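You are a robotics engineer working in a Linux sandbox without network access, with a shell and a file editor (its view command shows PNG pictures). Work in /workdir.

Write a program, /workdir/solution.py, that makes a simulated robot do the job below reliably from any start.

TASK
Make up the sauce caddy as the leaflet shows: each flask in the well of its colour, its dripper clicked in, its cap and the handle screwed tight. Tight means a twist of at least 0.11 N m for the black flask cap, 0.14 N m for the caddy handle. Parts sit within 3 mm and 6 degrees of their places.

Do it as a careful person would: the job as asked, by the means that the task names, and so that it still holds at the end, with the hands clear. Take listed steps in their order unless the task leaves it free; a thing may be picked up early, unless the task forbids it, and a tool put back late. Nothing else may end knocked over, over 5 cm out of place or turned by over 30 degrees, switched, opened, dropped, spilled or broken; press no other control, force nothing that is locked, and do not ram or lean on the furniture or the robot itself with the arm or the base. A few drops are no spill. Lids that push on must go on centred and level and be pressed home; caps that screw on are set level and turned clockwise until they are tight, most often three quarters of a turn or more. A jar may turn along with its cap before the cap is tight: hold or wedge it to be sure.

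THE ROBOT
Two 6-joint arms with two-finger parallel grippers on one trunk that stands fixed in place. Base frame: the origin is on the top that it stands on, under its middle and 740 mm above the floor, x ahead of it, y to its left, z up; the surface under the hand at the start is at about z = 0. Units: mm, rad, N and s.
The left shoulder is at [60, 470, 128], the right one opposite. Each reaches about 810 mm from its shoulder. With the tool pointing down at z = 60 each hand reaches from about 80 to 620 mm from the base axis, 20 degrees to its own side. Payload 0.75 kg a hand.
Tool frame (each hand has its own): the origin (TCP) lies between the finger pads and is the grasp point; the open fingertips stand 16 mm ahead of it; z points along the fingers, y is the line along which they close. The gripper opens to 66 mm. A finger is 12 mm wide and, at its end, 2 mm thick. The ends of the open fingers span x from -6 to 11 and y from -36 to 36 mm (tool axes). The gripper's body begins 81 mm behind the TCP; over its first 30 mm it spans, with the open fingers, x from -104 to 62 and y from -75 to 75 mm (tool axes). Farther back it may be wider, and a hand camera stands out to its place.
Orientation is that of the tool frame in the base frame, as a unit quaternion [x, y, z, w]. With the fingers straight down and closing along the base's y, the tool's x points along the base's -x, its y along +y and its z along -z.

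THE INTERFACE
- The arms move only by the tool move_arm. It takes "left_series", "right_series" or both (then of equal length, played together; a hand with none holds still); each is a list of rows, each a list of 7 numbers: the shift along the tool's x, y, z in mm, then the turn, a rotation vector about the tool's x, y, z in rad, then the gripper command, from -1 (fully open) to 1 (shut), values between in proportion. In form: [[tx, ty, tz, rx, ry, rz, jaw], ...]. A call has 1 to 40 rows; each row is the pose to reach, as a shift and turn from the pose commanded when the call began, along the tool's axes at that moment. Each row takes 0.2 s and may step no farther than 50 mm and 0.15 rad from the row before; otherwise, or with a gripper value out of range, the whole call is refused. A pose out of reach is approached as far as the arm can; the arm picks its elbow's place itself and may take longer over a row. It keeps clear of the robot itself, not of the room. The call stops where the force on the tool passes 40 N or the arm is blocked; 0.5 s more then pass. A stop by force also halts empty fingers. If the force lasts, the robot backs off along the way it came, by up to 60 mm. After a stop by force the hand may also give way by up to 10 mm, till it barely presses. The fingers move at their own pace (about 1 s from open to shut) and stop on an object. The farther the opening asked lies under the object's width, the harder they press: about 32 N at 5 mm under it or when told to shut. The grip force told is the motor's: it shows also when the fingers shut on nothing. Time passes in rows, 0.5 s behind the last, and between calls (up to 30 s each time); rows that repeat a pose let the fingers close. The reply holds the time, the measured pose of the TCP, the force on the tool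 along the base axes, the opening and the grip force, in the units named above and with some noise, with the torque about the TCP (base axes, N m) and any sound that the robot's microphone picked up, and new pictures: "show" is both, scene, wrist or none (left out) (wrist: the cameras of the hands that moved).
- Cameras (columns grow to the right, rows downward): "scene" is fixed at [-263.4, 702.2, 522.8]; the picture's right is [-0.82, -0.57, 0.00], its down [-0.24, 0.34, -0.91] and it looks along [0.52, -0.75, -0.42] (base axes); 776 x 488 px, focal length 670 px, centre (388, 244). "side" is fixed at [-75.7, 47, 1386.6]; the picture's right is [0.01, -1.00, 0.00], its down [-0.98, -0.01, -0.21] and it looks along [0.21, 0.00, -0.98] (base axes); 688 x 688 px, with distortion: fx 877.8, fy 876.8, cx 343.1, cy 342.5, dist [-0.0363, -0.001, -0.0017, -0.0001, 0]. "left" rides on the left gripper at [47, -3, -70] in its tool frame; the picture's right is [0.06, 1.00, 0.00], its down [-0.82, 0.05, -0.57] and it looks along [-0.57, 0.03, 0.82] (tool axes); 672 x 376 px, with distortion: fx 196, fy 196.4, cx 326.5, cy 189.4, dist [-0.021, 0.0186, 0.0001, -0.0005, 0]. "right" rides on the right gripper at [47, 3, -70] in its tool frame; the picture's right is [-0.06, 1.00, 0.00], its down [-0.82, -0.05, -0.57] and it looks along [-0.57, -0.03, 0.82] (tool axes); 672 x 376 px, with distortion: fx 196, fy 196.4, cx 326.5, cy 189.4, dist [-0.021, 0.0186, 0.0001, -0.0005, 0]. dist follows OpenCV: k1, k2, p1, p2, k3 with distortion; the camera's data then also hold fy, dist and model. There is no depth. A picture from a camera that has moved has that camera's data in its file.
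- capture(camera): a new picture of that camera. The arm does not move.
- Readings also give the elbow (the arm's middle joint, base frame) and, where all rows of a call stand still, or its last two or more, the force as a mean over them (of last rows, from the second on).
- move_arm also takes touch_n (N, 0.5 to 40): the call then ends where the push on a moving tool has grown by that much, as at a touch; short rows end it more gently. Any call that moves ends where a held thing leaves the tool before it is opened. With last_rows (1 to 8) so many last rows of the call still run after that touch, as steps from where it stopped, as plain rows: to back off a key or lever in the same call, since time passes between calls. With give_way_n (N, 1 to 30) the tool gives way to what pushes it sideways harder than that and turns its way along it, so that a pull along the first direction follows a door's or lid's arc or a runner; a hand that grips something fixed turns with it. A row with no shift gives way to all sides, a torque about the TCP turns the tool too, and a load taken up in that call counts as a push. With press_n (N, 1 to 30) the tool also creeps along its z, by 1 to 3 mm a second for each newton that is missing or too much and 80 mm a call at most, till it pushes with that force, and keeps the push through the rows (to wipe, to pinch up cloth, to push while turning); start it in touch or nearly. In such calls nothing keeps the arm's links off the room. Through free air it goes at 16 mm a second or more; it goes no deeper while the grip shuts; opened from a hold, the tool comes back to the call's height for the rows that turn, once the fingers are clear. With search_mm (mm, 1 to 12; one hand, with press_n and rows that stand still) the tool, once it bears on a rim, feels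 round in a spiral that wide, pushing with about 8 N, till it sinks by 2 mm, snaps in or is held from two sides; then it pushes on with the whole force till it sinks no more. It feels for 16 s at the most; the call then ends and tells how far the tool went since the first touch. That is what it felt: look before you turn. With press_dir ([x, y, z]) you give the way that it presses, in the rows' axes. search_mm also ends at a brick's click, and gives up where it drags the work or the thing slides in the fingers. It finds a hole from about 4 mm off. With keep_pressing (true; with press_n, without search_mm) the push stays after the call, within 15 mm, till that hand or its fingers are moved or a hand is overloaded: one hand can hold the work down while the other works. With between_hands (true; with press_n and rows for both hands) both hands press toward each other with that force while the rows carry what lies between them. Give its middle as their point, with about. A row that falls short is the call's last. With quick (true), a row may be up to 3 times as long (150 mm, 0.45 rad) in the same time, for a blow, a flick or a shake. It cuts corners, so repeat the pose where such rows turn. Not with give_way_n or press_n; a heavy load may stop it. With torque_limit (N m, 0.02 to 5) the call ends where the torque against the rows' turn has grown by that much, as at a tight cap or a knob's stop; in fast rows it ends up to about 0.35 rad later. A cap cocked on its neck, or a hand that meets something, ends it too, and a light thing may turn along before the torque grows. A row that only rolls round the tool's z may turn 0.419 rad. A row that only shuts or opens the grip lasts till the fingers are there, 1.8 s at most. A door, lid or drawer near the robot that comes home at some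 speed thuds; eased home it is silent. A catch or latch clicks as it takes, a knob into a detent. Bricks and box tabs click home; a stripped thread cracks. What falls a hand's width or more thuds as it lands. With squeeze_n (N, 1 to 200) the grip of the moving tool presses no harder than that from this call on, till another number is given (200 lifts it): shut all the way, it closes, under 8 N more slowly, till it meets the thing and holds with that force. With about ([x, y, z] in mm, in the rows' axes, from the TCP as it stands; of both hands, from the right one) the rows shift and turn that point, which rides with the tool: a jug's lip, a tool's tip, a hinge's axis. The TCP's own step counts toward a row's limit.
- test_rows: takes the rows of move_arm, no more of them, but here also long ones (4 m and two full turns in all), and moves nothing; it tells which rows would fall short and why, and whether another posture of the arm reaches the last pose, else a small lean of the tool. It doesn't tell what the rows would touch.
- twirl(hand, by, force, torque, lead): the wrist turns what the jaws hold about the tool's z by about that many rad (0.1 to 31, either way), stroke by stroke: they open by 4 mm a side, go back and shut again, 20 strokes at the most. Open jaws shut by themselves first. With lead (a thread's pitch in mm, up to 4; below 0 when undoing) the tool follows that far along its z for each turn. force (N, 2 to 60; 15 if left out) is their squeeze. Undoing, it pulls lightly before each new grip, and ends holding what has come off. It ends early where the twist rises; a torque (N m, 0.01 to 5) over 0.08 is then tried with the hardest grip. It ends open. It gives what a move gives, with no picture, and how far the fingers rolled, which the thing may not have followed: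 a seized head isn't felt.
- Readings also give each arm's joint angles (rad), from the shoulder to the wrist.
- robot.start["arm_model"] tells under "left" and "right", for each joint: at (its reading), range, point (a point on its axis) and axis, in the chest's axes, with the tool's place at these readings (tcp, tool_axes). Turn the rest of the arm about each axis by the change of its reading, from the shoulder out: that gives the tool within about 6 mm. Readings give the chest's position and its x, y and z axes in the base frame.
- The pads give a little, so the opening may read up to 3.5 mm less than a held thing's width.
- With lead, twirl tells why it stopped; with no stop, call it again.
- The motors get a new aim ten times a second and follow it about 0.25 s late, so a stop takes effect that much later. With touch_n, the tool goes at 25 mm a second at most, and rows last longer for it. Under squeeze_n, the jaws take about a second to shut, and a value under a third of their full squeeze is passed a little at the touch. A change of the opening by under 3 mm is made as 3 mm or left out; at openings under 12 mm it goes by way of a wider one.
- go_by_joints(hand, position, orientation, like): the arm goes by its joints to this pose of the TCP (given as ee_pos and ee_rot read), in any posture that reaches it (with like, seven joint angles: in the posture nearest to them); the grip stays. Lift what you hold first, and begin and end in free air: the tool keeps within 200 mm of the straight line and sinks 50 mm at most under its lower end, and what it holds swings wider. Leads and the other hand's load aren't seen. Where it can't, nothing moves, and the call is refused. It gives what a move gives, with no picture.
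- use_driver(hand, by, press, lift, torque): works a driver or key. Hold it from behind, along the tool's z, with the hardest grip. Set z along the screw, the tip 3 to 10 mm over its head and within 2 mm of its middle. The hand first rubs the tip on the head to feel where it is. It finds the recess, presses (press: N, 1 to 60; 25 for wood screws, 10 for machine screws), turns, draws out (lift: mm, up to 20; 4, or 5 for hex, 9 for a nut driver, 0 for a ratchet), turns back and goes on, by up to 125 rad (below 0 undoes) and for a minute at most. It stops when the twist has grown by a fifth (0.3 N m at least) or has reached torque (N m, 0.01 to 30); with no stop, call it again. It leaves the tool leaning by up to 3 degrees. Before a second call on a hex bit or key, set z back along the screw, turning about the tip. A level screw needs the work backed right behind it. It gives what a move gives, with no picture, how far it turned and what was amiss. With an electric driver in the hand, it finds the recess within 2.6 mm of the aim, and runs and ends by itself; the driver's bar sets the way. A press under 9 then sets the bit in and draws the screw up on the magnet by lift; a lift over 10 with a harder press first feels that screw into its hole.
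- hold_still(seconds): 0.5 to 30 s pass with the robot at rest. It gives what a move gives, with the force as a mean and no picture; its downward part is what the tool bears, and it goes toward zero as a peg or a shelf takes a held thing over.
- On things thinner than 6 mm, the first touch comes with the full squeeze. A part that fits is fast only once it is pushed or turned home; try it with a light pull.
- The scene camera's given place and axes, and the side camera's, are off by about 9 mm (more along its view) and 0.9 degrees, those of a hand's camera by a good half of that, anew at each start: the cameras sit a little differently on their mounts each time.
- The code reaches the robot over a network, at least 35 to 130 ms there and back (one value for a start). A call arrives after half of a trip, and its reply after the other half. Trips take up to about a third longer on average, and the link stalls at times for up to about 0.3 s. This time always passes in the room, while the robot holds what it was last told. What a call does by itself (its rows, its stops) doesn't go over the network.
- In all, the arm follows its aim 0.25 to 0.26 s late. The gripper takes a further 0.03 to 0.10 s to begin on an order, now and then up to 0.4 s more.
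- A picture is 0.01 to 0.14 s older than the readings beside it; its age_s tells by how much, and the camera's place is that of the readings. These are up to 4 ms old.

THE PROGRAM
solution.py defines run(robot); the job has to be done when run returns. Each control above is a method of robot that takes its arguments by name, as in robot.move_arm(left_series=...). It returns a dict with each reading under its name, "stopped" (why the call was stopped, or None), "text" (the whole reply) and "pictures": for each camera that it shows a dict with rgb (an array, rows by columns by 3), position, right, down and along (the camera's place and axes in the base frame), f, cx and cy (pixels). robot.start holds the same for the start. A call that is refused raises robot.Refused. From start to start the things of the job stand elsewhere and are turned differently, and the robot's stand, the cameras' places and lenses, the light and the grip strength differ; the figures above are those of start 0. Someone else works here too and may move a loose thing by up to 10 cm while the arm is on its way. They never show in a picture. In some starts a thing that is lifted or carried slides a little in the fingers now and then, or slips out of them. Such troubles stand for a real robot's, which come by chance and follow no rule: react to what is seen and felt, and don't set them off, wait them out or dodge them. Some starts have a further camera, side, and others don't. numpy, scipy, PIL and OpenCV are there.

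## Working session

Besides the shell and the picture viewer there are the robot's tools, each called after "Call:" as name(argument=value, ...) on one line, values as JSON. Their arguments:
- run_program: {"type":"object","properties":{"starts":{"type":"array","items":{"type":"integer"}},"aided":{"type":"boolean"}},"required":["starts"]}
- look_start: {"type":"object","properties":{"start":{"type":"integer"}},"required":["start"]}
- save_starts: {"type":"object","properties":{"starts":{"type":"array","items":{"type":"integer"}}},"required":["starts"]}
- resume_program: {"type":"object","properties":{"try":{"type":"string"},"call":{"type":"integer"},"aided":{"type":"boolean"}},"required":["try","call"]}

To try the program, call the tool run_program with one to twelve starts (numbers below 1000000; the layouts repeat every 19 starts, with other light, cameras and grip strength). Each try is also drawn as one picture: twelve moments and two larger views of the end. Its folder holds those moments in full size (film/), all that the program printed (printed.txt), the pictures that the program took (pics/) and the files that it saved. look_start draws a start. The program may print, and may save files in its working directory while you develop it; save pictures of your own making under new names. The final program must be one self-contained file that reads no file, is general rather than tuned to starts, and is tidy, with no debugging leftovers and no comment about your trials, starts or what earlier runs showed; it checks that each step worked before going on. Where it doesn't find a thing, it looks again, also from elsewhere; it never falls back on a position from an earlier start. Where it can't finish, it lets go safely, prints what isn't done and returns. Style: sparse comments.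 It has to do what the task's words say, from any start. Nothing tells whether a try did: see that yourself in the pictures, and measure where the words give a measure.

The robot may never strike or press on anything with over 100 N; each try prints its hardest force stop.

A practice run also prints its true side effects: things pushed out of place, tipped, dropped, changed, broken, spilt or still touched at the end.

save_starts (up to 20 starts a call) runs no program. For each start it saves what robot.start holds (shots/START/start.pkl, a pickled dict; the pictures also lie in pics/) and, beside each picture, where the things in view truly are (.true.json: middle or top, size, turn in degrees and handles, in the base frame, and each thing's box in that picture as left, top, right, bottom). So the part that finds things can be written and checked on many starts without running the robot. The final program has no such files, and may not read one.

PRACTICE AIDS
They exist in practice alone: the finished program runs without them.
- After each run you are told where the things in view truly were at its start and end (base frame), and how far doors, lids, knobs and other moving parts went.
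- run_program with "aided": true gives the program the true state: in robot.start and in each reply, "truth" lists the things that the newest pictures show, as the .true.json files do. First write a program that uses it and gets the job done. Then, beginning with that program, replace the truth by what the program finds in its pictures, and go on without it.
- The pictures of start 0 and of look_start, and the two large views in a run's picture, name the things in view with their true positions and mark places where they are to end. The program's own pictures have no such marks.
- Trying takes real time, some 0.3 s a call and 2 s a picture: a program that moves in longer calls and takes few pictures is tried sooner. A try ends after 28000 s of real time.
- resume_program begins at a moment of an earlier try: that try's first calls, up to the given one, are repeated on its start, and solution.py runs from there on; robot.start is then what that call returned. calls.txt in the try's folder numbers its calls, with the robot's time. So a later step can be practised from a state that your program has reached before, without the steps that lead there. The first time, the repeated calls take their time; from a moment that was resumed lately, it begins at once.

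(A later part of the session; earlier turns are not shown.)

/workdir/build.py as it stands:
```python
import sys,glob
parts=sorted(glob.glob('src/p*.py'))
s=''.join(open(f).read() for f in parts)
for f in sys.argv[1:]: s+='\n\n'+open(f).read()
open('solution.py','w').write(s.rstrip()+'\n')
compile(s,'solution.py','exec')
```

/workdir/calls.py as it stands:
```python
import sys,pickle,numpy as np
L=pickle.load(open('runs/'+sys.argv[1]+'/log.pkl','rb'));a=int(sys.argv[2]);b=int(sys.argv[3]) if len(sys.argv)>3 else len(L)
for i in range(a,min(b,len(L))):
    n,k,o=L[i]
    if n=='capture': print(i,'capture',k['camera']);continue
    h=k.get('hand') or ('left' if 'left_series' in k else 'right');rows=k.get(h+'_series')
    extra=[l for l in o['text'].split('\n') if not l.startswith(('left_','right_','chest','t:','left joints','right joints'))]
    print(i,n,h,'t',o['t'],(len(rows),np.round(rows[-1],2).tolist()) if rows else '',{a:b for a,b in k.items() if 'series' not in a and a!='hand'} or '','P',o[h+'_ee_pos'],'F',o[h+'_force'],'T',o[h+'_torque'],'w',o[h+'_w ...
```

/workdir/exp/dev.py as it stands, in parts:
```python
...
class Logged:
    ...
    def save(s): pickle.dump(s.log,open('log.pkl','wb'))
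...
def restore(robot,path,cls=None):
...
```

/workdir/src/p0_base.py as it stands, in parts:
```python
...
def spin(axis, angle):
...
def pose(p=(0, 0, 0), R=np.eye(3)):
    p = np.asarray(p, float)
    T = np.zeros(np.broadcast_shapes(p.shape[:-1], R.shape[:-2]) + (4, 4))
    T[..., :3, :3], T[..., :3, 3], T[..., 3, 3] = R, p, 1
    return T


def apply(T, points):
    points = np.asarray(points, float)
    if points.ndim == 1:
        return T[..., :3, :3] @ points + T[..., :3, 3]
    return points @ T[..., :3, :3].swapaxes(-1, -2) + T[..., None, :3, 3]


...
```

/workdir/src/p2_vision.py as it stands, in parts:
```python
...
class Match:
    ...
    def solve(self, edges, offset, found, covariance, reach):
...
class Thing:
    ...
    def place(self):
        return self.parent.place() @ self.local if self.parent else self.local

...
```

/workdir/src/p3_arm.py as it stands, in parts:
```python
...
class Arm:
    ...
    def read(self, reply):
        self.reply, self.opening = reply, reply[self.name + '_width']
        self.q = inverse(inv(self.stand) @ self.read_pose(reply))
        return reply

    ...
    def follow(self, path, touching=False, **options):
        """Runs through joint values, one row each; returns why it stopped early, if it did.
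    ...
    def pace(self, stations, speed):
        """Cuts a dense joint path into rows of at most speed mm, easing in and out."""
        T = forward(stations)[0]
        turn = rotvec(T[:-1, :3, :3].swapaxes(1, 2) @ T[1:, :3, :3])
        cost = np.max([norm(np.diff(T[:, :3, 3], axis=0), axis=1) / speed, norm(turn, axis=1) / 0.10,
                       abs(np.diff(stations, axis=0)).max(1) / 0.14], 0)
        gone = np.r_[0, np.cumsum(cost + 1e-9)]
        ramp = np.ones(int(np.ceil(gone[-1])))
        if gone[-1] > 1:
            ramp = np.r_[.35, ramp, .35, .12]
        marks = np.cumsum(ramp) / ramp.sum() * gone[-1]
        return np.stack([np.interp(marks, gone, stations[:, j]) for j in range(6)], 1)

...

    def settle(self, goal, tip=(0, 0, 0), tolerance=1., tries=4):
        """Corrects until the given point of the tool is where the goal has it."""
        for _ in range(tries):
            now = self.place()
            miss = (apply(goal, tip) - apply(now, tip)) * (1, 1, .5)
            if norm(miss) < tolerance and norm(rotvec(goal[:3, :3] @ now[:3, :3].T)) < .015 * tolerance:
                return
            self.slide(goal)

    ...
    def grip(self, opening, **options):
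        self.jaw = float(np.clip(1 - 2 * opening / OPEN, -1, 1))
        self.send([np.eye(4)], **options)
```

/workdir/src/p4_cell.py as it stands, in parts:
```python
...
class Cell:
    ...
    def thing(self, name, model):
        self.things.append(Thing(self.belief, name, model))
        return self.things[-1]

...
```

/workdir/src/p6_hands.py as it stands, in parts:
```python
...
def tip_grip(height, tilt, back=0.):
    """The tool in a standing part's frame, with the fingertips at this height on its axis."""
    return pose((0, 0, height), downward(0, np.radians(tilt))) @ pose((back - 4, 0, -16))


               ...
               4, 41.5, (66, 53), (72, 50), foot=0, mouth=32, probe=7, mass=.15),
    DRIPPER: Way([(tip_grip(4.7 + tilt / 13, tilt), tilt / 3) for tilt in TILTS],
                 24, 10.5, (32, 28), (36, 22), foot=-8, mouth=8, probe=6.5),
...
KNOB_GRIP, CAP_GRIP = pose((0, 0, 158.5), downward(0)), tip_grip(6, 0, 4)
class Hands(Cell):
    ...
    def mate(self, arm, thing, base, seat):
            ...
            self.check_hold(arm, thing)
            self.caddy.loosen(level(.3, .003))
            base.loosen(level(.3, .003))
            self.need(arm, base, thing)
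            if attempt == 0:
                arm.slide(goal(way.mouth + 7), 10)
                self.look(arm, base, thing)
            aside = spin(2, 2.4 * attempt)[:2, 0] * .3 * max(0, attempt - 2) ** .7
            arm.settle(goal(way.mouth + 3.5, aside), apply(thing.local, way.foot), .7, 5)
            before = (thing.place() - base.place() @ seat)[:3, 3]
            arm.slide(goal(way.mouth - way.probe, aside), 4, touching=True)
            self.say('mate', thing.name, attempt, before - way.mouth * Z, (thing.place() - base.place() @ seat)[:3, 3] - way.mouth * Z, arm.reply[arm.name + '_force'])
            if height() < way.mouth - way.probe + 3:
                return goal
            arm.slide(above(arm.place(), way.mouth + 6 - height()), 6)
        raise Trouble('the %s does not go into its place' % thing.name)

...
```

View /tmp/a.png

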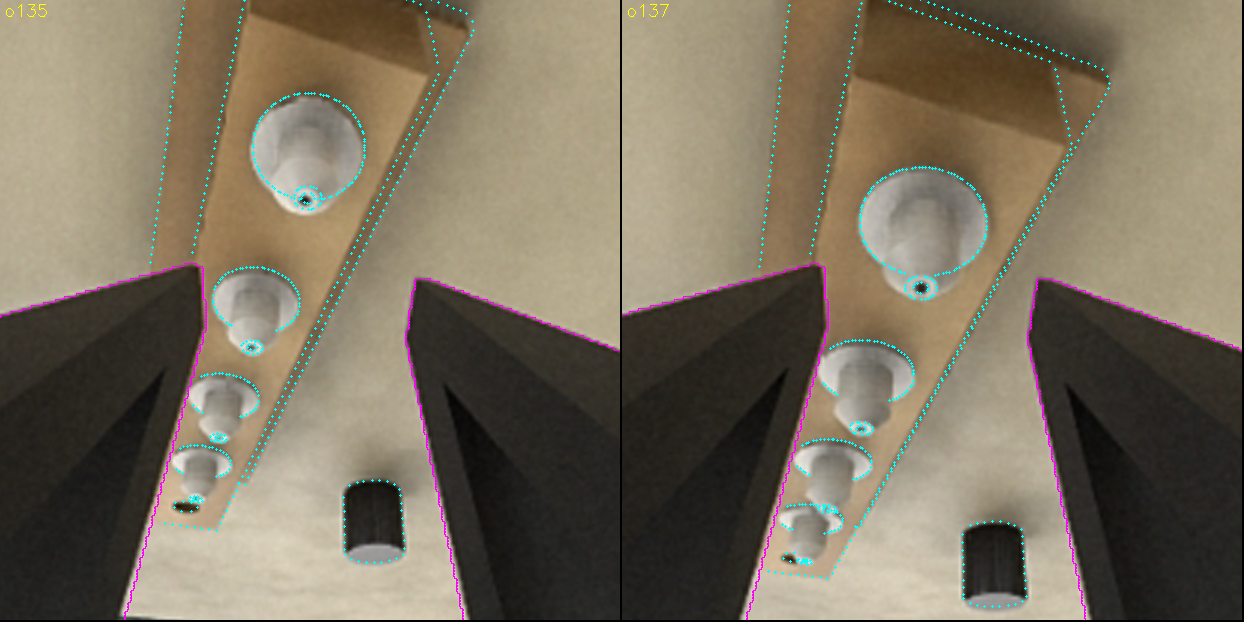

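```bash
cd /workdir && ls -l --time-style=full-iso runs/019_start0/ runs/019_start0/pics | awk '{print $7,$9}' | sort | sed -n '3,6p;$p'; cat > sub.py <<'E'
def sub(f,a,b):
    f='/workdir/'+f;s=open(f).read();assert s.count(a)==1,(f,a,s.count(a));open(f,'w').write(s.replace(a,b))
E
python - <<'E'
from sub import sub
sub('src/p3_arm.py',"""        ramp = np.ones(int(np.ceil(gone[-1])))
        if gone[-1] > 1:
            ramp = np.r_[.35, ramp, .35, .12]
""","""        ramp = np.ones(int(np.ceil(gone[-1])))
        ramp = np.r_[.35, ramp, .35, .12, 0] if gone[-1] > 1 else np.r_[ramp, 0, 0]
""")
sub('src/p3_arm.py',"easing in and out.","easing in and out, and coming to rest.")
sub('src/p3_arm.py',"miss = (apply(goal, tip) - apply(now, tip)) * (1, 1, .5)","miss = (apply(goal, tip) - apply(now, tip)) * (1, 1, upright)")
sub('src/p3_arm.py',"tolerance=1., tries=4):","tolerance=1., tries=4, upright=1.):")
sub('src/p6_hands.py',"apply(thing.local, way.foot), .7, 5)","apply(thing.local, way.foot), .7, 5, .4)")
sub('src/p6_hands.py',"tip_grip(4.7 + tilt / 13, tilt)","tip_grip(5.7 + tilt / 13, tilt)")
E
python build.py exp/dev.py exp/e7.py
```

```text
 
 
 
00:00:00.000000000 000_left.json
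00:34:36.926827333 film
```

Call:
run_program(starts=[0], aided=true)

```text
start 0: the program ran to its end; ended at 565 s after 314 calls; force stops 0; side effects: none; picture: runs/020_start0/film.png
truly, at the start (base frame, mm): sauce caddy middle [281.0, 52.0, 20.0], turned -85.0 degrees; red sauce flask middle [242.0, 180.0, 62.0], turned 144.0 degrees; yellow sauce flask middle [357.0, 323.0, 62.0], turned -52.0 degrees; green sauce flask middle [122.0, 262.0, 62.0], turned -52.0 degrees; brown sauce flask middle [172.0, 355.0, 62.0], turned -129.0 degrees; white dripper middle [295.0, -119.0, 34.0], turned -92.0 degrees; black flask cap middle [139.0, -217.0, 16.0], turned 78.0 degrees; white dripper middle [294.0, -161.0, 34.0], turned -92.0 degrees; black flask cap middle [470.0, -184.0, 16.0], turned 75.0 degrees; white dripper middle [293.0, -203.0, 34.0], turned -92.0 degrees; black flask cap middle [382.0, -308.0, 16.0], turned 177.0 degrees; white dripper middle [292.0, -245.0, 34.0], turned -92.0 degrees; black flask cap middle [218.0, -293.0, 16.0], turned -160.0 degrees; caddy handle middle [140.0, -72.0, 10.0], turned 1.0 degrees; dripper holder middle [293.0, -203.0, 15.0], turned -92.0 degrees; leaflet middle [598.0, 141.0, 133.0], turned -86.0 degrees
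truly, at the end (base frame, mm): sauce caddy middle [280.0, 52.0, 20.0], turned -85.0 degrees; red sauce flask middle [315.0, 92.0, 70.0], turned 94.0 degrees; yellow sauce flask middle [320.0, 18.0, 70.0], turned 4.0 degrees; green sauce flask middle [240.0, 85.0, 70.0], turned -85.0 degrees; brown sauce flask middle [247.0, 13.0, 70.0], turned 5.0 degrees; white dripper middle [315.0, 92.0, 136.0], turned -72.0 degrees; black flask cap middle [315.0, 92.0, 135.0], turned 65.0 degrees; white dripper middle [320.0, 18.0, 136.0], turned -85.0 degrees; black flask cap middle [470.0, -184.0, 16.0], turned 75.0 degrees; white dripper middle [240.0, 85.0, 136.0], turned -70.0 degrees; black flask cap middle [382.0, -308.0, 16.0], turned 177.0 degrees; white dripper middle [247.0, 13.0, 136.0], turned -100.0 degrees; black flask cap middle [218.0, -293.0, 16.0], turned -160.0 degrees; caddy handle middle [140.0, -72.0, 10.0], turned 1.0 degrees; leaflet middle [598.0, 141.0, 133.0], turned -86.0 degrees; dripper holder middle [294.0, -200.0, 15.0], turned -92.0 degrees
.0, 136.0], 0, -85.0), ([240.0, 86.0, 136.0], 0, -70.0), ([292.0, -242.0, 34.0], 0, -92.0)]
brown right 30.0
mate dripper 0 [-0.03 -0.28  2.72] [ 0.18 -0.07 -6.6 ] [1.3, 0.0, 2.8]
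press 6 [-0.25 -0.62 -0.62] [-0.8, 0.1, 7.3] False None
press 12 [-0.61 -0.74 -0.72] [1.3, -1.7, 11.4] False None
press 18 [-0.81 -0.84 -0.93] [0.6, 1.0, 17.6] False None
press 24 [-1.32 -1.46 -2.94] [1.7, 4.6, 20.1] True None
SNAP True
[] [([314.0, 92.0, 136.0], 0, -71.0), ([320.0, 18.0, 136.0], 0, -85.0), ([240.0, 85.0, 136.0], 0, -70.0), ([247.0, 13.0, 136.0], 0, -100.0)]
CHECKPOINT drippers call 243 t 316.8 351.5
red right 20.0
mate cap 0 [ 0.68  0.67 -1.17] [-0.59 -0.66 -0.87] [3.6, 9.3, 2.7]
mate cap 1 [1.8  1.5  3.04] [ 1.18  1.32 -0.79] [5.0, 13.3, 6.8]
mate cap 2 [-0.75 -1.42  0.45] [ 0.39  1.42 -3.43] [4.8, 11.5, 1.9]
mate cap 3 [1.94 2.   0.93] [1.49 0.33 0.65] [6.0, 11.0, 5.9]
mate cap 4 [-1.47 -0.9   5.85] [ 0.04  1.35 -6.97] [5.5, 14.5, 4.7]
rest 119.20494959510802
 t 420.2 F [3.8, 8.0, 4.6] T [-0.2, 0.12, 0.07] w 27.8 31.9 | None | 
[] [ -0.     0.78 118.41] [([313.0, 93.0, 142.0], 0, 66.0), ([470.0, -184.0, 16.0], 0, 75.0), ([382.0, -308.0, 16.0], 0, 177.0), ([218.0, -293.0, 16.0], 0, -160.0)]
left inf
[ 0.33 -0.25  0.07  0.52  0.09  0.09]
CHECKPOINT cap0 call 307 t 437.8 429.7
t: 521.4

twirl t 521.4 F [3.9, -5.2, 1.8] T [0.07, 0.1, 0.06] w 65.9 0.0 | None | fingers rolled: 9.879 strokes: 5
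-16.76872782908947 [ -1.97  -2.57 -16.7    0.04  -1.96  86.51] 2.5966662028490055
[([314.0, 93.0, 137.0], 0, -140.0), ([470.0, -184.0, 16.0], 0, 75.0), ([382.0, -308.0, 16.0], 0, 177.0), ([218.0, -293.0, 16.0], 0, -160.0)] [([280.0, 52.0, 20.0], 0, -85.0)]
t: 563.0

twirl t 563.0 F [-0.1, 1.7, 0.5] T [-0.15, 0.13, 0.01] w 26.6 12.5 | the arm has no room for the strokes | fingers rolled: 3.194 strokes: 5 stopped: the arm has no room for the strokes
-1.0326697835804453 [  2.33  -3.02 -17.74  -0.4   -2.81  59.78] 3.0588319712359318
[([314.0, 91.0, 135.0], 0, 65.0), ([470.0, -184.0, 16.0], 0, 75.0), ([382.0, -308.0, 16.0], 0, 177.0), ([218.0, -293.0, 16.0], 0, -160.0)] [([280.0, 52.0, 20.0], 0, -85.0)]
[] [  1.08   0.19 112.24]
Traceback (most recent call last):
  File "solution.py", line 1148, in run
    seat=pose((0,0,CAP_SEAT));cost,arm,grip=c.plan(d,f.place()@seat);h=arm.name;print(col,arm.name,180-np.degrees(lean(grip)));c.take(arm,d,grip)
                                                                       ^^^^^^^^
AttributeError: 'NoneType' object has no attribute 'name'
```

```bash
cd /workdir && head -c 3500 runs/020_start0/printed.txt; python calls.py 020_start0 243 | cut -c1-220
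```

```text
mate red flask 0 [-0.48 -0.44  2.95] [-0.5   0.08 -6.84] [-0.1, -0.3, 0.4]
down 8.770676745908045
[] [-36.77  36.61   8.45]
mate yellow flask 0 [-0.59  1.18  0.19] [-0.08  0.83 -6.25] [1.4, -2.0, -0.1]
down 8.933975508466034
[] [37.04 37.06  8.43]
mate green flask 0 [ 0.08 -0.    2.09] [-0.23 -0.78 -4.65] [-0.6, 0.5, 1.9]
down 8.715172290933026
[] [-36.57 -36.71   8.52]
mate brown flask 0 [-0.47  0.01  3.75] [ 0.18  0.02 -9.34] [1.1, -2.3, -1.0]
down 9.134142523545687
[] [ 37.26 -36.97   8.26]
CHECKPOINT flasks call 128 t 193.2 61.3
red left 20.0
mate dripper 0 [-0.49  0.25  4.11] [ 0.26 -0.81 -5.71] [0.7, -0.3, 2.6]
press 6 [-0.76  1.   -1.99] [1.3, -1.8, 7.2] False None
press 12 [-0.8   1.03 -2.3 ] [-0.8, 0.3, 10.3] False None
press 18 [-0.92  1.29 -3.39] [1.8, -2.9, 16.2] True None
SNAP True
[] [([314.0, 92.0, 136.0], 0, -71.0), ([295.0, -159.0, 34.0], 0, -92.0), ([294.0, -201.0, 34.0], 0, -92.0), ([292.0, -243.0, 34.0], 0, -92.0)]
yellow left 30.0
mate dripper 0 [0.02 0.13 4.89] [ 0.1  -1.45 -5.65] [0.5, 0.6, 3.6]
press 6 [ 0.02  0.86 -2.87] [0.0, 1.6, 7.0] False None
press 12 [-0.42  1.   -3.18] [0.3, 0.8, 13.1] False None
press 18 [-0.81  1.12 -4.14] [1.3, -1.9, 16.9] True None
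SNAP True
[] [([314.0, 92.0, 136.0], 0, -71.0), ([320.0, 18.0, 136.0], 0, -85.0), ([294.0, -201.0, 34.0], 0, -92.0), ([292.0, -243.0, 34.0], 0, -92.0)]
green left 40.0
mate dripper 0 [1.96 0.49 2.96] [-1.5  -1.5  -6.95] [-1.0, 0.5, 0.8]
press 6 [-0.12  1.05 -1.22] [0.6, 0.1, 7.9] False None
press 12 [ 0.26  1.26 -1.38] [2.6, -2.1, 13.6] False None
press 18 [-0.78  1.96 -2.36] [1.1, 0.2, 17.1] True None
SNAP True
[] [([314.0, 92.0, 136.0], 0, -71.0), ([320.0, 18.0, 136.0], 0, -85.0), ([240.0, 86.0, 136.0], 0, -70.0), ([292.0, -242.0, 34.0], 0, -92.0)]
brown right 30.0
mate dripper 0 [-0.03 -0.28  2.72] [ 0.18 -0.07 -6.6 ] [1.3, 0.0, 2.8]
press 6 [-0.25 -0.62 -0.62] [-0.8, 0.1, 7.3] False None
press 12 [-0.61 -0.74 -0.72] [1.3, -1.7, 11.4] False None
press 18 [-0.81 -0.84 -0.93] [0.6, 1.0, 17.6] False None
press 24 [-1.32 -1.46 -2.94] [1.7, 4.6, 20.1] True None
SNAP True
[] [([314.0, 92.0, 136.0], 0, -71.0), ([320.0, 18.0, 136.0], 0, -85.0), ([240.0, 85.0, 136.0], 0, -70.0), ([247.0, 13.0, 136.0], 0, -100.0)]
CHECKPOINT drippers call 243 t 316.8 351.5
red right 20.0
mate cap 0 [ 0.68  0.67 -1.17] [-0.59 -0.66 -0.87] [3.6, 9.3, 2.7]
mate cap 1 [1.8  1.5  3.04] [ 1.18  1.32 -0.79] [5.0, 13.3, 6.8]
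mate cap 2 [-0.75 -1.42  0.45] [ 0.39  1.42 -3.43] [4.8, 11.5, 1.9]
mate cap 3 [1.94 2.   0.93] [1.49 0.33 0.65] [6.0, 11.0, 5.9]
mate cap 4 [-1.47 -0.9   5.85] [ 0.04  1.35 -6.97] [5.5, 14.5, 4.7]
rest 119.20494959510802
 t 420.2 F [3.8, 8.0, 4.6] T [-0.2, 0.12, 0.07] w 27.8 31.9 | None | 
[] [ -0.     0.78 118.41] [([313.0, 93.0, 142.0], 0, 66.0), ([470.0, -184.0, 16.0], 0, 75.0), ([382.0, -308.0, 16.0], 0, 177.0), ([218.0, -293.0, 16.0], 0, -160.0)]
left inf
[ 0.33 -0.25  0.07  0.52  0.09  0.09]
CHECKPOINT cap0 call 307 t 437.8 429.7
t: 521.4

twirl t 521.4 F [3.9, -5.2, 1.8] T [0.07, 0.1, 0.06] w 65.9 0.0 | None | fingers rolled: 9.879 strokes: 5
-16.76872782908947 [ -1.97  -2.57 -16.7    0.04  -1.96  86.51] 2.5966662028490055
[([314.0, 93.0, 137.0], 0, -140.0), ([470.0, -184.0, 16.0], 0, 75.0), ([382.0, -308.0, 16.0], 0, 177.0), ([218.0, -293.0, 16.0], 0, -160.0)] [([280.0, 52.0, 20.0], 0, -85.0)]
t: 563.0

twirl t 563.0 F [-0.1, 1.7, 0.5] T [-0.15, 0.13, 0.01] w 26.6 12.5 | the arm has no room for the strokes | fingers rolled: 3.194 strokes: 5 stopped: the arm h243 capture right
244 move_arm right t 352.9 (1, [0.0, 0.0, 0.0, 0.0, 0.0, 0.0, -0.7])  P [245.3, 10.1, 189.2] F [0.0, -0.7, -3.3] T [-0.03, 0.03, 0.03] w 56.2 0.0  
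245 move_arm right t 355.9 (12, [285.91, 3.01, -21.78, -0.11, 0.19, -0.22, -0.7])  P [138.3, -215.9, 70.0] F [1.0, 5.4, -0.7] T [-0.01, -0.02, -0.03] w 56.2 0.0  
246 capture right
247 move_arm right t 357.8 (6, [19.32, -1.81, 34.62, -0.0, 0.03, 0.0, -0.7])  P [137.3, -220.3, 34.5] F [-1.1, 1.4, 2.4] T [-0.1, 0.02, 0.02] w 56.2 0.1  
248 capture right
249 move_arm right t 359.7 (6, [2.01, 0.14, 9.24, -0.0, -0.01, 0.0, -0.7])  P [137.6, -220.2, 26.0] F [0.9, 0.2, 3.6] T [-0.1, 0.0, 0.02] w 56.2 0.1  
250 move_arm right t 360.9 (3, [-1.83, 2.75, 0.88, -0.0, -0.0, -0.01, -0.7])  P [137.4, -218.7, 25.5] F [1.7, 1.1, 1.6] T [0.05, -0.01, 0.01] w 56.2 0.1  
251 move_arm right t 362.1 (1, [0.0, 0.0, 0.0, 0.0, 0.0, 0.0, 1.0])  P [136.8, -219.1, 24.6] F [0.6, 1.3, 2.7] T [-0.07, 0.04, 0.0] w 27.8 32.1  
252 capture right
253 move_arm right t 364.4 (8, [-22.27, -4.41, -49.04, 0.01, -0.02, 0.01, 1.0])  P [137.4, -220.6, 70.4] F [-0.1, 0.0, -4.6] T [0.07, 0.0, 0.0] w 27.8 31.2  
254 capture right
255 move_arm right t 368.9 (19, [-348.41, -113.93, 22.36, 0.09, 0.01, 0.24, 1.0])  P [312.5, 88.9, 179.2] F [-3.5, -7.9, -2.5] T [-0.08, 0.02, 0.08] w 27.8 32.2  
256 capture right
257 move_arm right t 370.9 (6, [3.76, 0.41, 5.61, -0.01, -0.01, 0.0, 1.0])  P [313.2, 89.4, 159.7] F [7.0, 16.6, 3.3] T [-0.12, -0.02, 0.04] w 27.8 32.1  
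258 capture right
259 move_arm right t 372.5 (3, [-2.14, -0.12, -5.58, -0.0, -0.01, 0.01, 1.0])  P [311.8, 87.8, 162.4] F [-1.3, -1.2, -4.7] T [0.04, -0.11, 0.02] w 27.8 31.7  
260 move_arm right t 373.7 (3, [1.75, 3.29, 5.65, 0.01, 0.0, -0.01, 1.0])  P [315.7, 88.7, 160.8] F [7.6, 14.5, 2.7] T [-0.07, 0.1, 0.02] w 27.8 31.9  
261 move_arm right t 374.8 (3, [0.43, 4.1, 0.32, -0.01, 0.01, -0.02, 1.0])  P [311.8, 87.8, 159.7] F [-1.7, -3.9, -3.6] T [0.07, -0.07, -0.08] w 27.8 32.5  
262 move_arm right t 376.0 (3, [-3.08, -1.39, -1.95, 0.01, -0.02, 0.02, 1.0])  P [313.9, 89.7, 167.4] F [1.2, 1.7, 0.2] T [-0.14, 0.07, 0.09] w 27.8 32.1  
263 move_arm right t 377.2 (3, [8.9, 1.17, 14.54, -0.0, 0.04, -0.0, 1.0])  P [313.4, 89.2, 156.5] F [6.4, 12.9, 5.3] T [-0.07, 0.03, -0.05] w 27.8 32.9  
264 move_arm right t 378.9 (6, [-0.28, -0.05, -4.25, -0.0, -0.01, -0.01, 1.0])  P [312.3, 88.0, 156.8] F [3.6, 9.3, 2.7] T [-0.13, 0.01, -0.03] w 27.8 32.8  
265 move_arm right t 380.7 (6, [-2.38, -1.36, -4.74, -0.0, 0.01, -0.0, 1.0])  P [310.7, 86.2, 166.6] F [-5.7, -15.3, -4.8] T [0.09, 0.01, -0.03] w 27.8 32.0  
266 capture right
267 move_arm right t 382.3 (3, [0.7, -3.69, 10.49, 0.0, -0.0, 0.02, 1.0])  P [312.4, 89.7, 160.0] F [-1.3, -1.5, 1.9] T [-0.06, -0.02, 0.07] w 27.8 32.4  
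268 move_arm right t 383.5 (3, [-2.37, -1.14, -5.24, 0.0, -0.01, -0.02, 1.0])  P [312.1, 89.1, 162.9] F [-7.2, -14.0, -4.8] T [0.09, 0.04, -0.04] w 27.8 31.9  
269 move_arm right t 384.7 (3, [-0.58, -0.96, -4.98, 0.0, -0.01, 0.01, 1.0])  P [313.1, 89.9, 162.3] F [4.8, 9.5, 2.5] T [-0.05, 0.07, 0.07] w 27.8 31.8  
270 move_arm right t 385.8 (3, [3.6, 0.88, 4.68, -0.01, 0.02, 0.01, 1.0])  P [311.3, 88.1, 160.2] F [-0.3, 0.9, 0.5] T [-0.1, 0.05, 0.03] w 27.8 31.9  
271 move_arm right t 387.0 (3, [-4.26, -1.47, -4.88, 0.01, -0.02, -0.01, 1.0])  P [314.2, 90.6, 160.6] F [0.8, 2.3, -0.3] T [0.04, 0.06, -0.06] w 27.8 31.7  
272 move_arm right t 389.0 (7, [5.18, 1.81, 8.59, -0.01, 0.01, 0.0, 1.0])  P [313.6, 90.1, 156.7] F [5.0, 13.3, 6.8] T [-0.11, 0.04, -0.04] w 27.8 31.4  
273 move_arm right t 390.8 (6, [-4.3, -0.64, -3.97, -0.0, -0.01, 0.0, 1.0])  P [313.1, 90.2, 162.5] F [-6.5, -13.3, -4.1] T [0.05, -0.05, -0.05] w 27.8 32.4  
274 capture right
275 move_arm right t 392.4 (3, [1.44, 4.36, 1.18, 0.01, 0.02, 0.0, 1.0])  P [315.0, 89.1, 162.7] F [2.4, 4.4, 3.6] T [-0.06, 0.03, 0.07] w 27.8 31.7  
276 move_arm right t 393.5 (3, [3.98, 1.93, 2.43, -0.0, 0.01, -0.0, 1.0])  P [312.7, 88.2, 158.4] F [4.6, 6.0, 3.0] T [-0.11, 0.07, 0.05] w 27.8 31.3  
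277 move_arm right t 394.7 (3, [-4.35, 0.07, -3.3, -0.01, -0.01, -0.01, 1.0])  P [313.3, 90.5, 162.2] F [3.0, 6.2, 2.7] T [-0.07, 0.11, -0.04] w 27.8 32.0  
278 move_arm right t 395.9 (3, [5.23, -0.53, 4.79, 0.0, 0.02, 0.01, 1.0])  P [311.7, 88.9, 157.5] F [6.1, 12.3, 7.9] T [-0.06, -0.1, 0.06] w 27.8 31.9  
279 move_arm right t 397.0 (3, [-5.31, -1.35, -7.25, 0.01, -0.02, 0.0, 1.0])  P [312.2, 88.0, 158.0] F [-1.2, -2.8, -2.1] T [-0.05, 0.05, 0.08] w 27.8 32.5  
280 move_arm right t 398.8 (6, [-0.11, -1.01, -0.17, -0.0, -0.02, -0.01, 1.0])  P [313.1, 90.6, 154.1] F [4.8, 11.5, 1.9] T [-0.11, 0.0, -0.07] w 27.8 31.7  
281 move_arm right t 400.6 (6, [-4.26, 2.08, -4.1, 0.0, 0.01, -0.0, 1.0])  P [313.6, 91.4, 170.0] F [-6.3, -14.0, -4.9] T [0.1, 0.07, -0.07] w 27.8 31.9  
282 capture right
283 move_arm right t 401.9 (3, [3.25, -5.06, 0.31, -0.0, 0.0, 0.03, 1.0])  P [313.4, 90.9, 162.9] F [5.2, 11.0, 1.8] T [0.07, -0.05, 0.06] w 27.8 31.8  
284 move_arm right t 403.1 (3, [1.96, -0.51, 1.38, -0.0, 0.01, -0.01, 1.0])  P [311.9, 89.8, 156.0] F [7.1, 15.3, 3.2] T [-0.11, 0.03, -0.08] w 27.8 32.1  
285 move_arm right t 404.3 (3, [-4.09, -2.16, -8.78, 0.01, -0.01, 0.02, 1.0])  P [313.5, 88.7, 161.4] F [3.3, 7.9, -1.0] T [0.07, 0.01, 0.06] w 27.8 31.6  
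286 move_arm right t 405.4 (3, [3.28, 1.49, 12.37, -0.01, 0.02, 0.0, 1.0])  P [312.4, 88.8, 165.1] F [-6.9, -13.8, -4.0] T [0.07, -0.08, -0.05] w 27.8 32.3  
287 move_arm right t 406.6 (3, [2.4, 1.16, 6.97, 0.01, 0.0, -0.02, 1.0])  P [314.8, 91.1, 158.4] F [4.9, 11.9, 8.0] T [-0.09, 0.11, -0.04] w 27.8 32.4  
288 move_arm right t 408.6 (7, [1.52, 2.35, -3.75, -0.01, -0.01, 0.01, 1.0])  P [314.3, 89.3, 158.1] F [6.0, 11.0, 5.9] T [0.05, -0.04, 0.02] w 27.8 31.8  
289 move_arm right t 409.7 (3, [-6.97, -5.22, -16.16, 0.01, -0.02, -0.0, 1.0])  P [313.4, 87.1, 167.8] F [-3.3, -7.8, -4.4] T [0.11, 0.08, -0.05] w 27.8 32.0  
290 capture right
291 move_arm right t 411.4 (3, [4.2, 7.06, 18.59, -0.01, 0.03, 0.01, 1.0])  P [314.5, 89.6, 158.9] F [-2.4, -6.6, -1.1] T [-0.13, 0.02, 0.04] w 27.8 31.6  
292 move_arm right t 412.5 (3, [0.31, 2.39, -2.25, -0.0, 0.0, -0.0, 1.0])  P [312.7, 88.7, 159.0] F [-4.8, -12.7, -3.6] T [0.05, -0.1, 0.04] w 27.8 32.1  
293 move_arm right t 413.7 (3, [-4.27, 0.21, -9.45, 0.0, -0.02, -0.01, 1.0])  P [313.5, 91.5, 163.8] F [3.3, 7.4, 2.2] T [-0.05, -0.01, -0.07] w 27.8 31.9  
294 move_arm right t 414.9 (3, [6.22, -0.74, 1.97, 0.01, 0.02, 0.01, 1.0])  P [311.9, 88.6, 157.3] F [7.7, 14.7, 4.1] T [-0.05, 0.01, 0.05] w 27.8 32.5  
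295 move_arm right t 416.1 (3, [-2.31, -2.04, 4.6, 0.0, -0.0, 0.01, 1.0])  P [311.8, 88.7, 163.3] F [-5.9, -15.0, -4.3] T [0.09, -0.01, 0.06] w 27.8 32.0  
296 move_arm right t 418.2 (8, [1.81, -2.45, 4.79, 0.0, -0.02, -0.01, 1.0])  P [313.0, 90.7, 150.5] F [5.5, 14.5, 4.7] T [-0.09, 0.14, -0.04] w 27.8 32.0  
297 move_arm right t 420.2 (7, [2.29, -1.65, 7.63, 0.0, 0.0, 0.01, 1.0])  P [313.6, 91.0, 150.6] F [3.8, 8.0, 4.6] T [-0.2, 0.12, 0.07] w 27.8 31.9  
298 move_arm right t 422.0 (1, [0.0, 0.0, 0.0, 0.0, 0.0, 0.0, -0.33])  P [313.6, 91.1, 150.6] F [2.1, 4.0, 2.7] T [-0.1, -0.01, 0.0] w 43.7 0.0  
299 move_arm right t 424.0 (7, [-20.23, -0.03, -52.56, -0.01, -0.04, 0.01, -0.33])  P [313.4, 90.4, 204.3] F [-6.4, -11.2, -4.8] T [0.05, -0.06, 0.03] w 43.7 0.1  
300 capture right
301 move_arm left t 425.3 (1, [0.0, 0.0, 0.0, 0.0, 0.0, 0.0, -0.45])  P [265.6, 438.8, 310.4] F [2.0, -0.2, -0.5] T [0.04, -0.01, 0.13] w 48.5 0.0  
302 move_arm right t 429.7 (19, [414.47, -198.46, -281.73, 0.28, 0.38, 1.09, -0.33])  P [271.6, -438.7, 303.3] F [5.2, 0.3, 3.7] T [0.02, -0.07, 0.07] w 43.7 0.1  
303 move_arm left t 434.1 (19, [-29.22, -347.89, 143.45, -0.02, 0.05, -1.14, -0.45])  P [313.3, 90.4, 181.0] F [-4.9, 6.8, -1.7] T [0.02, 0.06, -0.04] w 48.5 0.0  
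304 capture left
305 move_arm left t 436.4 (8, [-1.8, 5.29, 36.62, -0.01, -0.01, -0.0, -0.45])  P [309.6, 90.6, 147.8] F [1.8, 0.1, 2.9] T [0.07, 0.07, -0.07] w 48.5 0.0  
306 capture left
307 move_arm left t 437.8 (3, [1.79, -3.15, -5.09, 0.01, 0.0, -0.0, -0.45])  P [310.5, 89.6, 148.8] F [-4.0, 5.7, -0.8] T [0.07, 0.03, 0.0] w 48.5 0.1  
308 twirl left t 521.4  {'by': 14, 'force': 15, 'torque': 0.16, 'lead': 3} P [308.2, 87.3, 131.9] F [3.9, -5.2, 1.8] T [0.07, 0.1, 0.06] w 65.9 0.0  fingers rolled: 9.879 strokes: 5
309 capture left
310 twirl left t 563.0  {'by': 14, 'force': 15, 'torque': 0.16, 'lead': 3} P [312.5, 86.9, 130.8] F [-0.1, 1.7, 0.5] T [-0.15, 0.13, 0.01] w 26.6 12.5 the arm has no room for the strokes fingers rolled: 3.194 strokes: 5 
311 capture left
312 move_arm left t 564.2 (1, [0.0, 0.0, 0.0, 0.0, 0.0, 0.0, -0.45])  P [311.5, 86.2, 131.0] F [0.5, 1.4, -0.9] T [0.01, 0.07, 0.02] w 48.5 0.1  
313 move_arm left t 565.2 (7, [-0.27, -0.47, -54.23, -0.0, 0.02, 0.01, -0.45])  P [310.7, 87.6, 134.3] F [1.7, -1.6, -2.4] T [-0.13, -0.03, 0.07] w 48.5 0.1  left hand out of reach, approached as far as the arm can: row 
314 capture left
```

View /workdir/runs/020_start0/film.png

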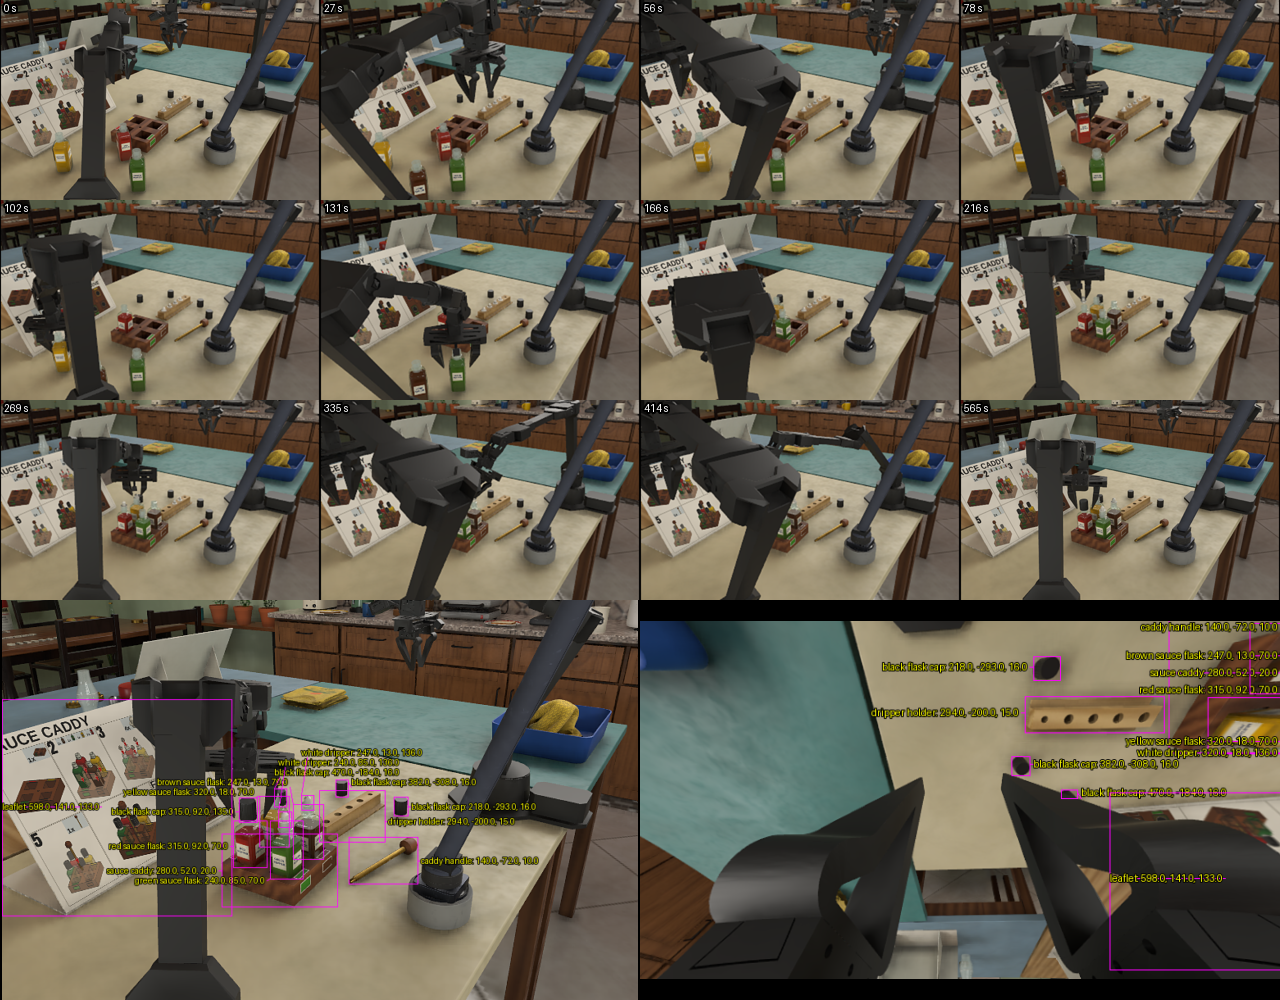

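```bash
cd /workdir && cat > exp/e8.py <<'E'
class Dev(Talk,Hands):
    def find_again(s,t): print('FIND AGAIN',t.name)
def run(robot):
    c=restore(robot,'020_start0/cap0',Dev);r=c.robot;arm=c.arms[0];h='left';d=c.caps[0];f=c.flasks['red']
    def truth(tag=''):
        r.capture(camera='scene');t=r.last_truth
        g=lambda n,p:[(x['centre'],x['yaw'],x.get('tilt')) for x in t if n in x['name'] and norm(np.array(x['centre'][:2])-p)<20]
        print(tag,'q5 %.3f'%arm.q[5],'cap',g('cap',(315,92)),'flask',g('red',(315,92)),'caddy',g('sauce caddy',(281,52)))
    def rolled(turn,z):
        T=f.place()@pose((0,0,z))@CAP_GRIP
        q=arm.solve(pose(T[:3,3],arm.place()[:3,:3]) if 0 else T);q=arm.solve(T@pose(R=spin(2,turn-q[5])));q[5]=turn
        return q
    def turn(a,b,za,zb,step,**k):
        n=int(np.ceil(abs(b-a)/step));path=np.array([rolled(x,z) for x,z in zip(np.linspace(a,b,n+1)[1:],np.linspace(za,zb,n+1)[1:])])
        s=arm.follow(path,touching=True,**k);o=arm.reply
        extra=[l for l in o['text'].split('\n') if not l.startswith(('left_','right_','chest','t:','left joints','right joints'))]
        print('turn %.2f->%.2f q5 %.3f'%(a,b,arm.q[5]),'Tz',o[h+'_torque'][2],'F',o[h+'_force'],'w',o[h+'_width'],o[h+'_grasp_force'],'off',(apply(arm.place(),(0,0,0))-apply(f.place()@pose((0,0,zb))@CAP_GRIP,(0,0,0))).round(1),' '.join(extra)[:150])
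        return s
    try:
        truth('start');z=118.;k=3.3/6.28;total=0
        for stroke in range(5):
            turn(arm.q[5],-2,z,z,.14);arm.aimed=None;arm.settle(arm.place(rolled(-2,z)),(0,0,0),.8);arm.grip(0,squeeze_n=12);stopped=None
            for a in (-2,-1,0,1):
                stopped=turn(a,a+1,z,z-k,.14,torque_limit=.15);z-=k
                if stopped: break
            truth('stroke %d'%stroke)
            if stopped or stroke==3: break
            arm.grip(40)
        for sq in (6,9,12,16,22,30):
            arm.grip(40);turn(arm.q[5],-1,111,111,.14);arm.aimed=None;arm.settle(arm.place(rolled(-1,111)),(0,0,0),.8);arm.grip(0,squeeze_n=sq);print('SQUEEZE',sq)
            for a in (-1,-.94,-.88,-.82): turn(a,a+.06,111,111,.02)
            truth()
        arm.grip(40);turn(arm.q[5],0,111,111,.14);arm.aimed=None;arm.grip(0,squeeze_n=200)
        for a in np.arange(0,-.5,-.05): turn(a,a-.05,111,111,.02)
        truth()
    except Exception: traceback.print_exc(file=sys.stdout)
    finally: r.save()
E
python build.py exp/dev.py exp/e8.py
```

```text
(no output)
```

Call:
resume_program(try="020_start0", call=307, aided=true)

```text
start 0: the program ran to its end; ended at 625 s after 130 calls; force stops 0; side effects: flask cap is still touched; picture: runs/021_start0/film.png
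truly, at the start (base frame, mm): sauce caddy middle [281.0, 52.0, 20.0], turned -85.0 degrees; red sauce flask middle [242.0, 180.0, 62.0], turned 144.0 degrees; yellow sauce flask middle [357.0, 323.0, 62.0], turned -52.0 degrees; green sauce flask middle [122.0, 262.0, 62.0], turned -52.0 degrees; brown sauce flask middle [172.0, 355.0, 62.0], turned -129.0 degrees; white dripper middle [295.0, -119.0, 34.0], turned -92.0 degrees; black flask cap middle [139.0, -217.0, 16.0], turned 78.0 degrees; white dripper middle [294.0, -161.0, 34.0], turned -92.0 degrees; black flask cap middle [470.0, -184.0, 16.0], turned 75.0 degrees; white dripper middle [293.0, -203.0, 34.0], turned -92.0 degrees; black flask cap middle [382.0, -308.0, 16.0], turned 177.0 degrees; white dripper middle [292.0, -245.0, 34.0], turned -92.0 degrees; black flask cap middle [218.0, -293.0, 16.0], turned -160.0 degrees; caddy handle middle [140.0, -72.0, 10.0], turned 1.0 degrees; dripper holder middle [293.0, -203.0, 15.0], turned -92.0 degrees; leaflet middle [598.0, 141.0, 133.0], turned -86.0 degrees
truly, at the end (base frame, mm): sauce caddy middle [282.0, 51.0, 20.0], turned -86.0 degrees; red sauce flask middle [316.0, 91.0, 70.0], turned 96.0 degrees; yellow sauce flask middle [321.0, 16.0, 70.0], turned 3.0 degrees; green sauce flask middle [242.0, 85.0, 70.0], turned -87.0 degrees; brown sauce flask middle [248.0, 13.0, 70.0], turned 4.0 degrees; white dripper middle [315.0, 91.0, 136.0], turned -70.0 degrees; black flask cap middle [315.0, 91.0, 136.0], turned 83.0 degrees; white dripper middle [321.0, 16.0, 136.0], turned -87.0 degrees; black flask cap middle [470.0, -184.0, 16.0], turned 75.0 degrees; white dripper middle [242.0, 85.0, 136.0], turned -71.0 degrees; black flask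 cap middle [382.0, -308.0, 16.0], turned 177.0 degrees; white dripper middle [248.0, 13.0, 136.0], turned -102.0 degrees; black flask cap middle [218.0, -293.0, 16.0], turned -160.0 degrees; caddy handle middle [140.0, -72.0, 10.0], turned 1.0 degrees; leaflet middle [598.0, 141.0, 133.0], turned -86.0 degrees; dripper holder middle [294.0, -200.0, 15.0], turned -92.0 degrees
.2 -0.6] 
turn -0.82->-0.76 q5 -0.767 Tz 0.28 F [-0.3, 0.2, -1.0] w 26.3 14.9 off [-1.8 -1.  -0.7] 
 q5 -0.767 cap [([316.0, 90.0, 135.0], 61.0, 0)] flask [([316.0, 90.0, 70.0], 91.0, 0)] caddy [([282.0, 51.0, 20.0], -86.0, 0)]
turn -0.75->-1.00 q5 -0.996 Tz -0.06 F [3.3, -5.2, 1.3] w 40.3 0.1 off [-0.6 -1.1 -0.7] 
SQUEEZE 22
turn -1.00->-0.94 q5 -0.949 Tz 0.23 F [4.4, -8.1, 5.8] w 26.3 18.9 off [ 0.6 -1.1  1.4] 
turn -0.94->-0.88 q5 -0.891 Tz 0.28 F [2.9, -5.0, 4.6] w 26.3 19.1 off [ 0.6 -1.   1.1] 
turn -0.88->-0.82 q5 -0.831 Tz 0.41 F [2.4, -5.9, 5.2] w 26.3 19.8 off [ 0.3 -0.9  1. ] 
turn -0.82->-0.76 q5 -0.768 Tz 0.35 F [2.0, -6.8, 4.7] w 26.3 19.5 off [-0.4 -0.9  0.9] 
 q5 -0.768 cap [([316.0, 91.0, 135.0], 61.0, 0)] flask [([316.0, 90.0, 70.0], 91.0, 0)] caddy [([282.0, 51.0, 20.0], -86.0, 0)]
turn -0.76->-1.00 q5 -0.996 Tz -0.05 F [-0.5, 1.1, 1.2] w 40.3 0.0 off [-0.2  2.3 -0.5] 
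SQUEEZE 30
turn -1.00->-0.94 q5 -0.945 Tz 0.26 F [-2.4, 2.5, -2.8] w 25.9 31.6 off [-0.5 -0.6 -1.1] 
turn -0.94->-0.88 q5 -0.889 Tz 0.36 F [-1.7, 1.0, -2.3] w 25.9 32.3 off [-0.5 -0.8 -1.5] 
turn -0.88->-0.82 q5 -0.839 Tz 0.49 F [-2.9, 0.7, -3.9] w 25.9 31.7 off [-0.4 -0.9 -1.4] 
turn -0.82->-0.76 q5 -0.782 Tz 0.51 F [-4.1, 1.7, -1.7] w 25.9 32.0 off [-0.8 -1.  -1.4] 
 q5 -0.782 cap [([317.0, 90.0, 135.0], 61.0, 0)] flask [([317.0, 90.0, 70.0], 91.0, 0)] caddy [([282.0, 51.0, 20.0], -86.0, 0)]
turn -0.76->0.00 q5 0.002 Tz 0.08 F [-0.9, 0.7, 0.3] w 40.0 0.1 off [ 1.1 -0.4 -0.2] 
turn 0.00->-0.05 q5 -0.049 Tz -0.1 F [6.9, -7.6, 1.2] w 26.3 32.4 off [ 0.9  0.4 -0.1] 
turn -0.05->-0.10 q5 -0.097 Tz -0.2 F [5.4, -6.8, 0.8] w 26.3 31.9 off [ 0.6  0.4 -0.1] 
turn -0.10->-0.15 q5 -0.139 Tz -0.22 F [6.0, -6.6, 1.2] w 25.9 32.2 off [ 0.8  0.1 -0.1] 
turn -0.15->-0.20 q5 -0.194 Tz -0.28 F [3.6, -4.0, -0.6] w 25.9 31.8 off [ 0.8  0.1 -0. ] 
turn -0.20->-0.25 q5 -0.236 Tz -0.29 F [6.6, -7.9, -0.1] w 25.9 31.8 off [0.7 0.3 0.1] 
turn -0.25->-0.30 q5 -0.291 Tz -0.29 F [6.6, -7.2, 1.5] w 25.9 31.8 off [0.6 0.2 0.1] 
turn -0.30->-0.35 q5 -0.342 Tz -0.24 F [2.3, -0.1, -0.6] w 25.9 31.6 off [0.5 0.4 0.1] 
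turn -0.35->-0.40 q5 -0.388 Tz -0.26 F [2.1, -1.4, 0.5] w 25.9 31.9 off [0.2 0.2 0.2] 
turn -0.40->-0.45 q5 -0.445 Tz -0.26 F [1.6, -1.5, -0.4] w 25.9 31.9 off [0.1 0.2 0.3] 
turn -0.45->-0.50 q5 -0.496 Tz -0.21 F [2.1, -1.6, 0.9] w 25.9 32.0 off [-0.1  0.2  0.3] 
 q5 -0.496 cap [([315.0, 91.0, 136.0], 83.0, 1)] flask [([316.0, 91.0, 70.0], 96.0, 1)] caddy [([282.0, 51.0, 20.0], -86.0, 0)]
```

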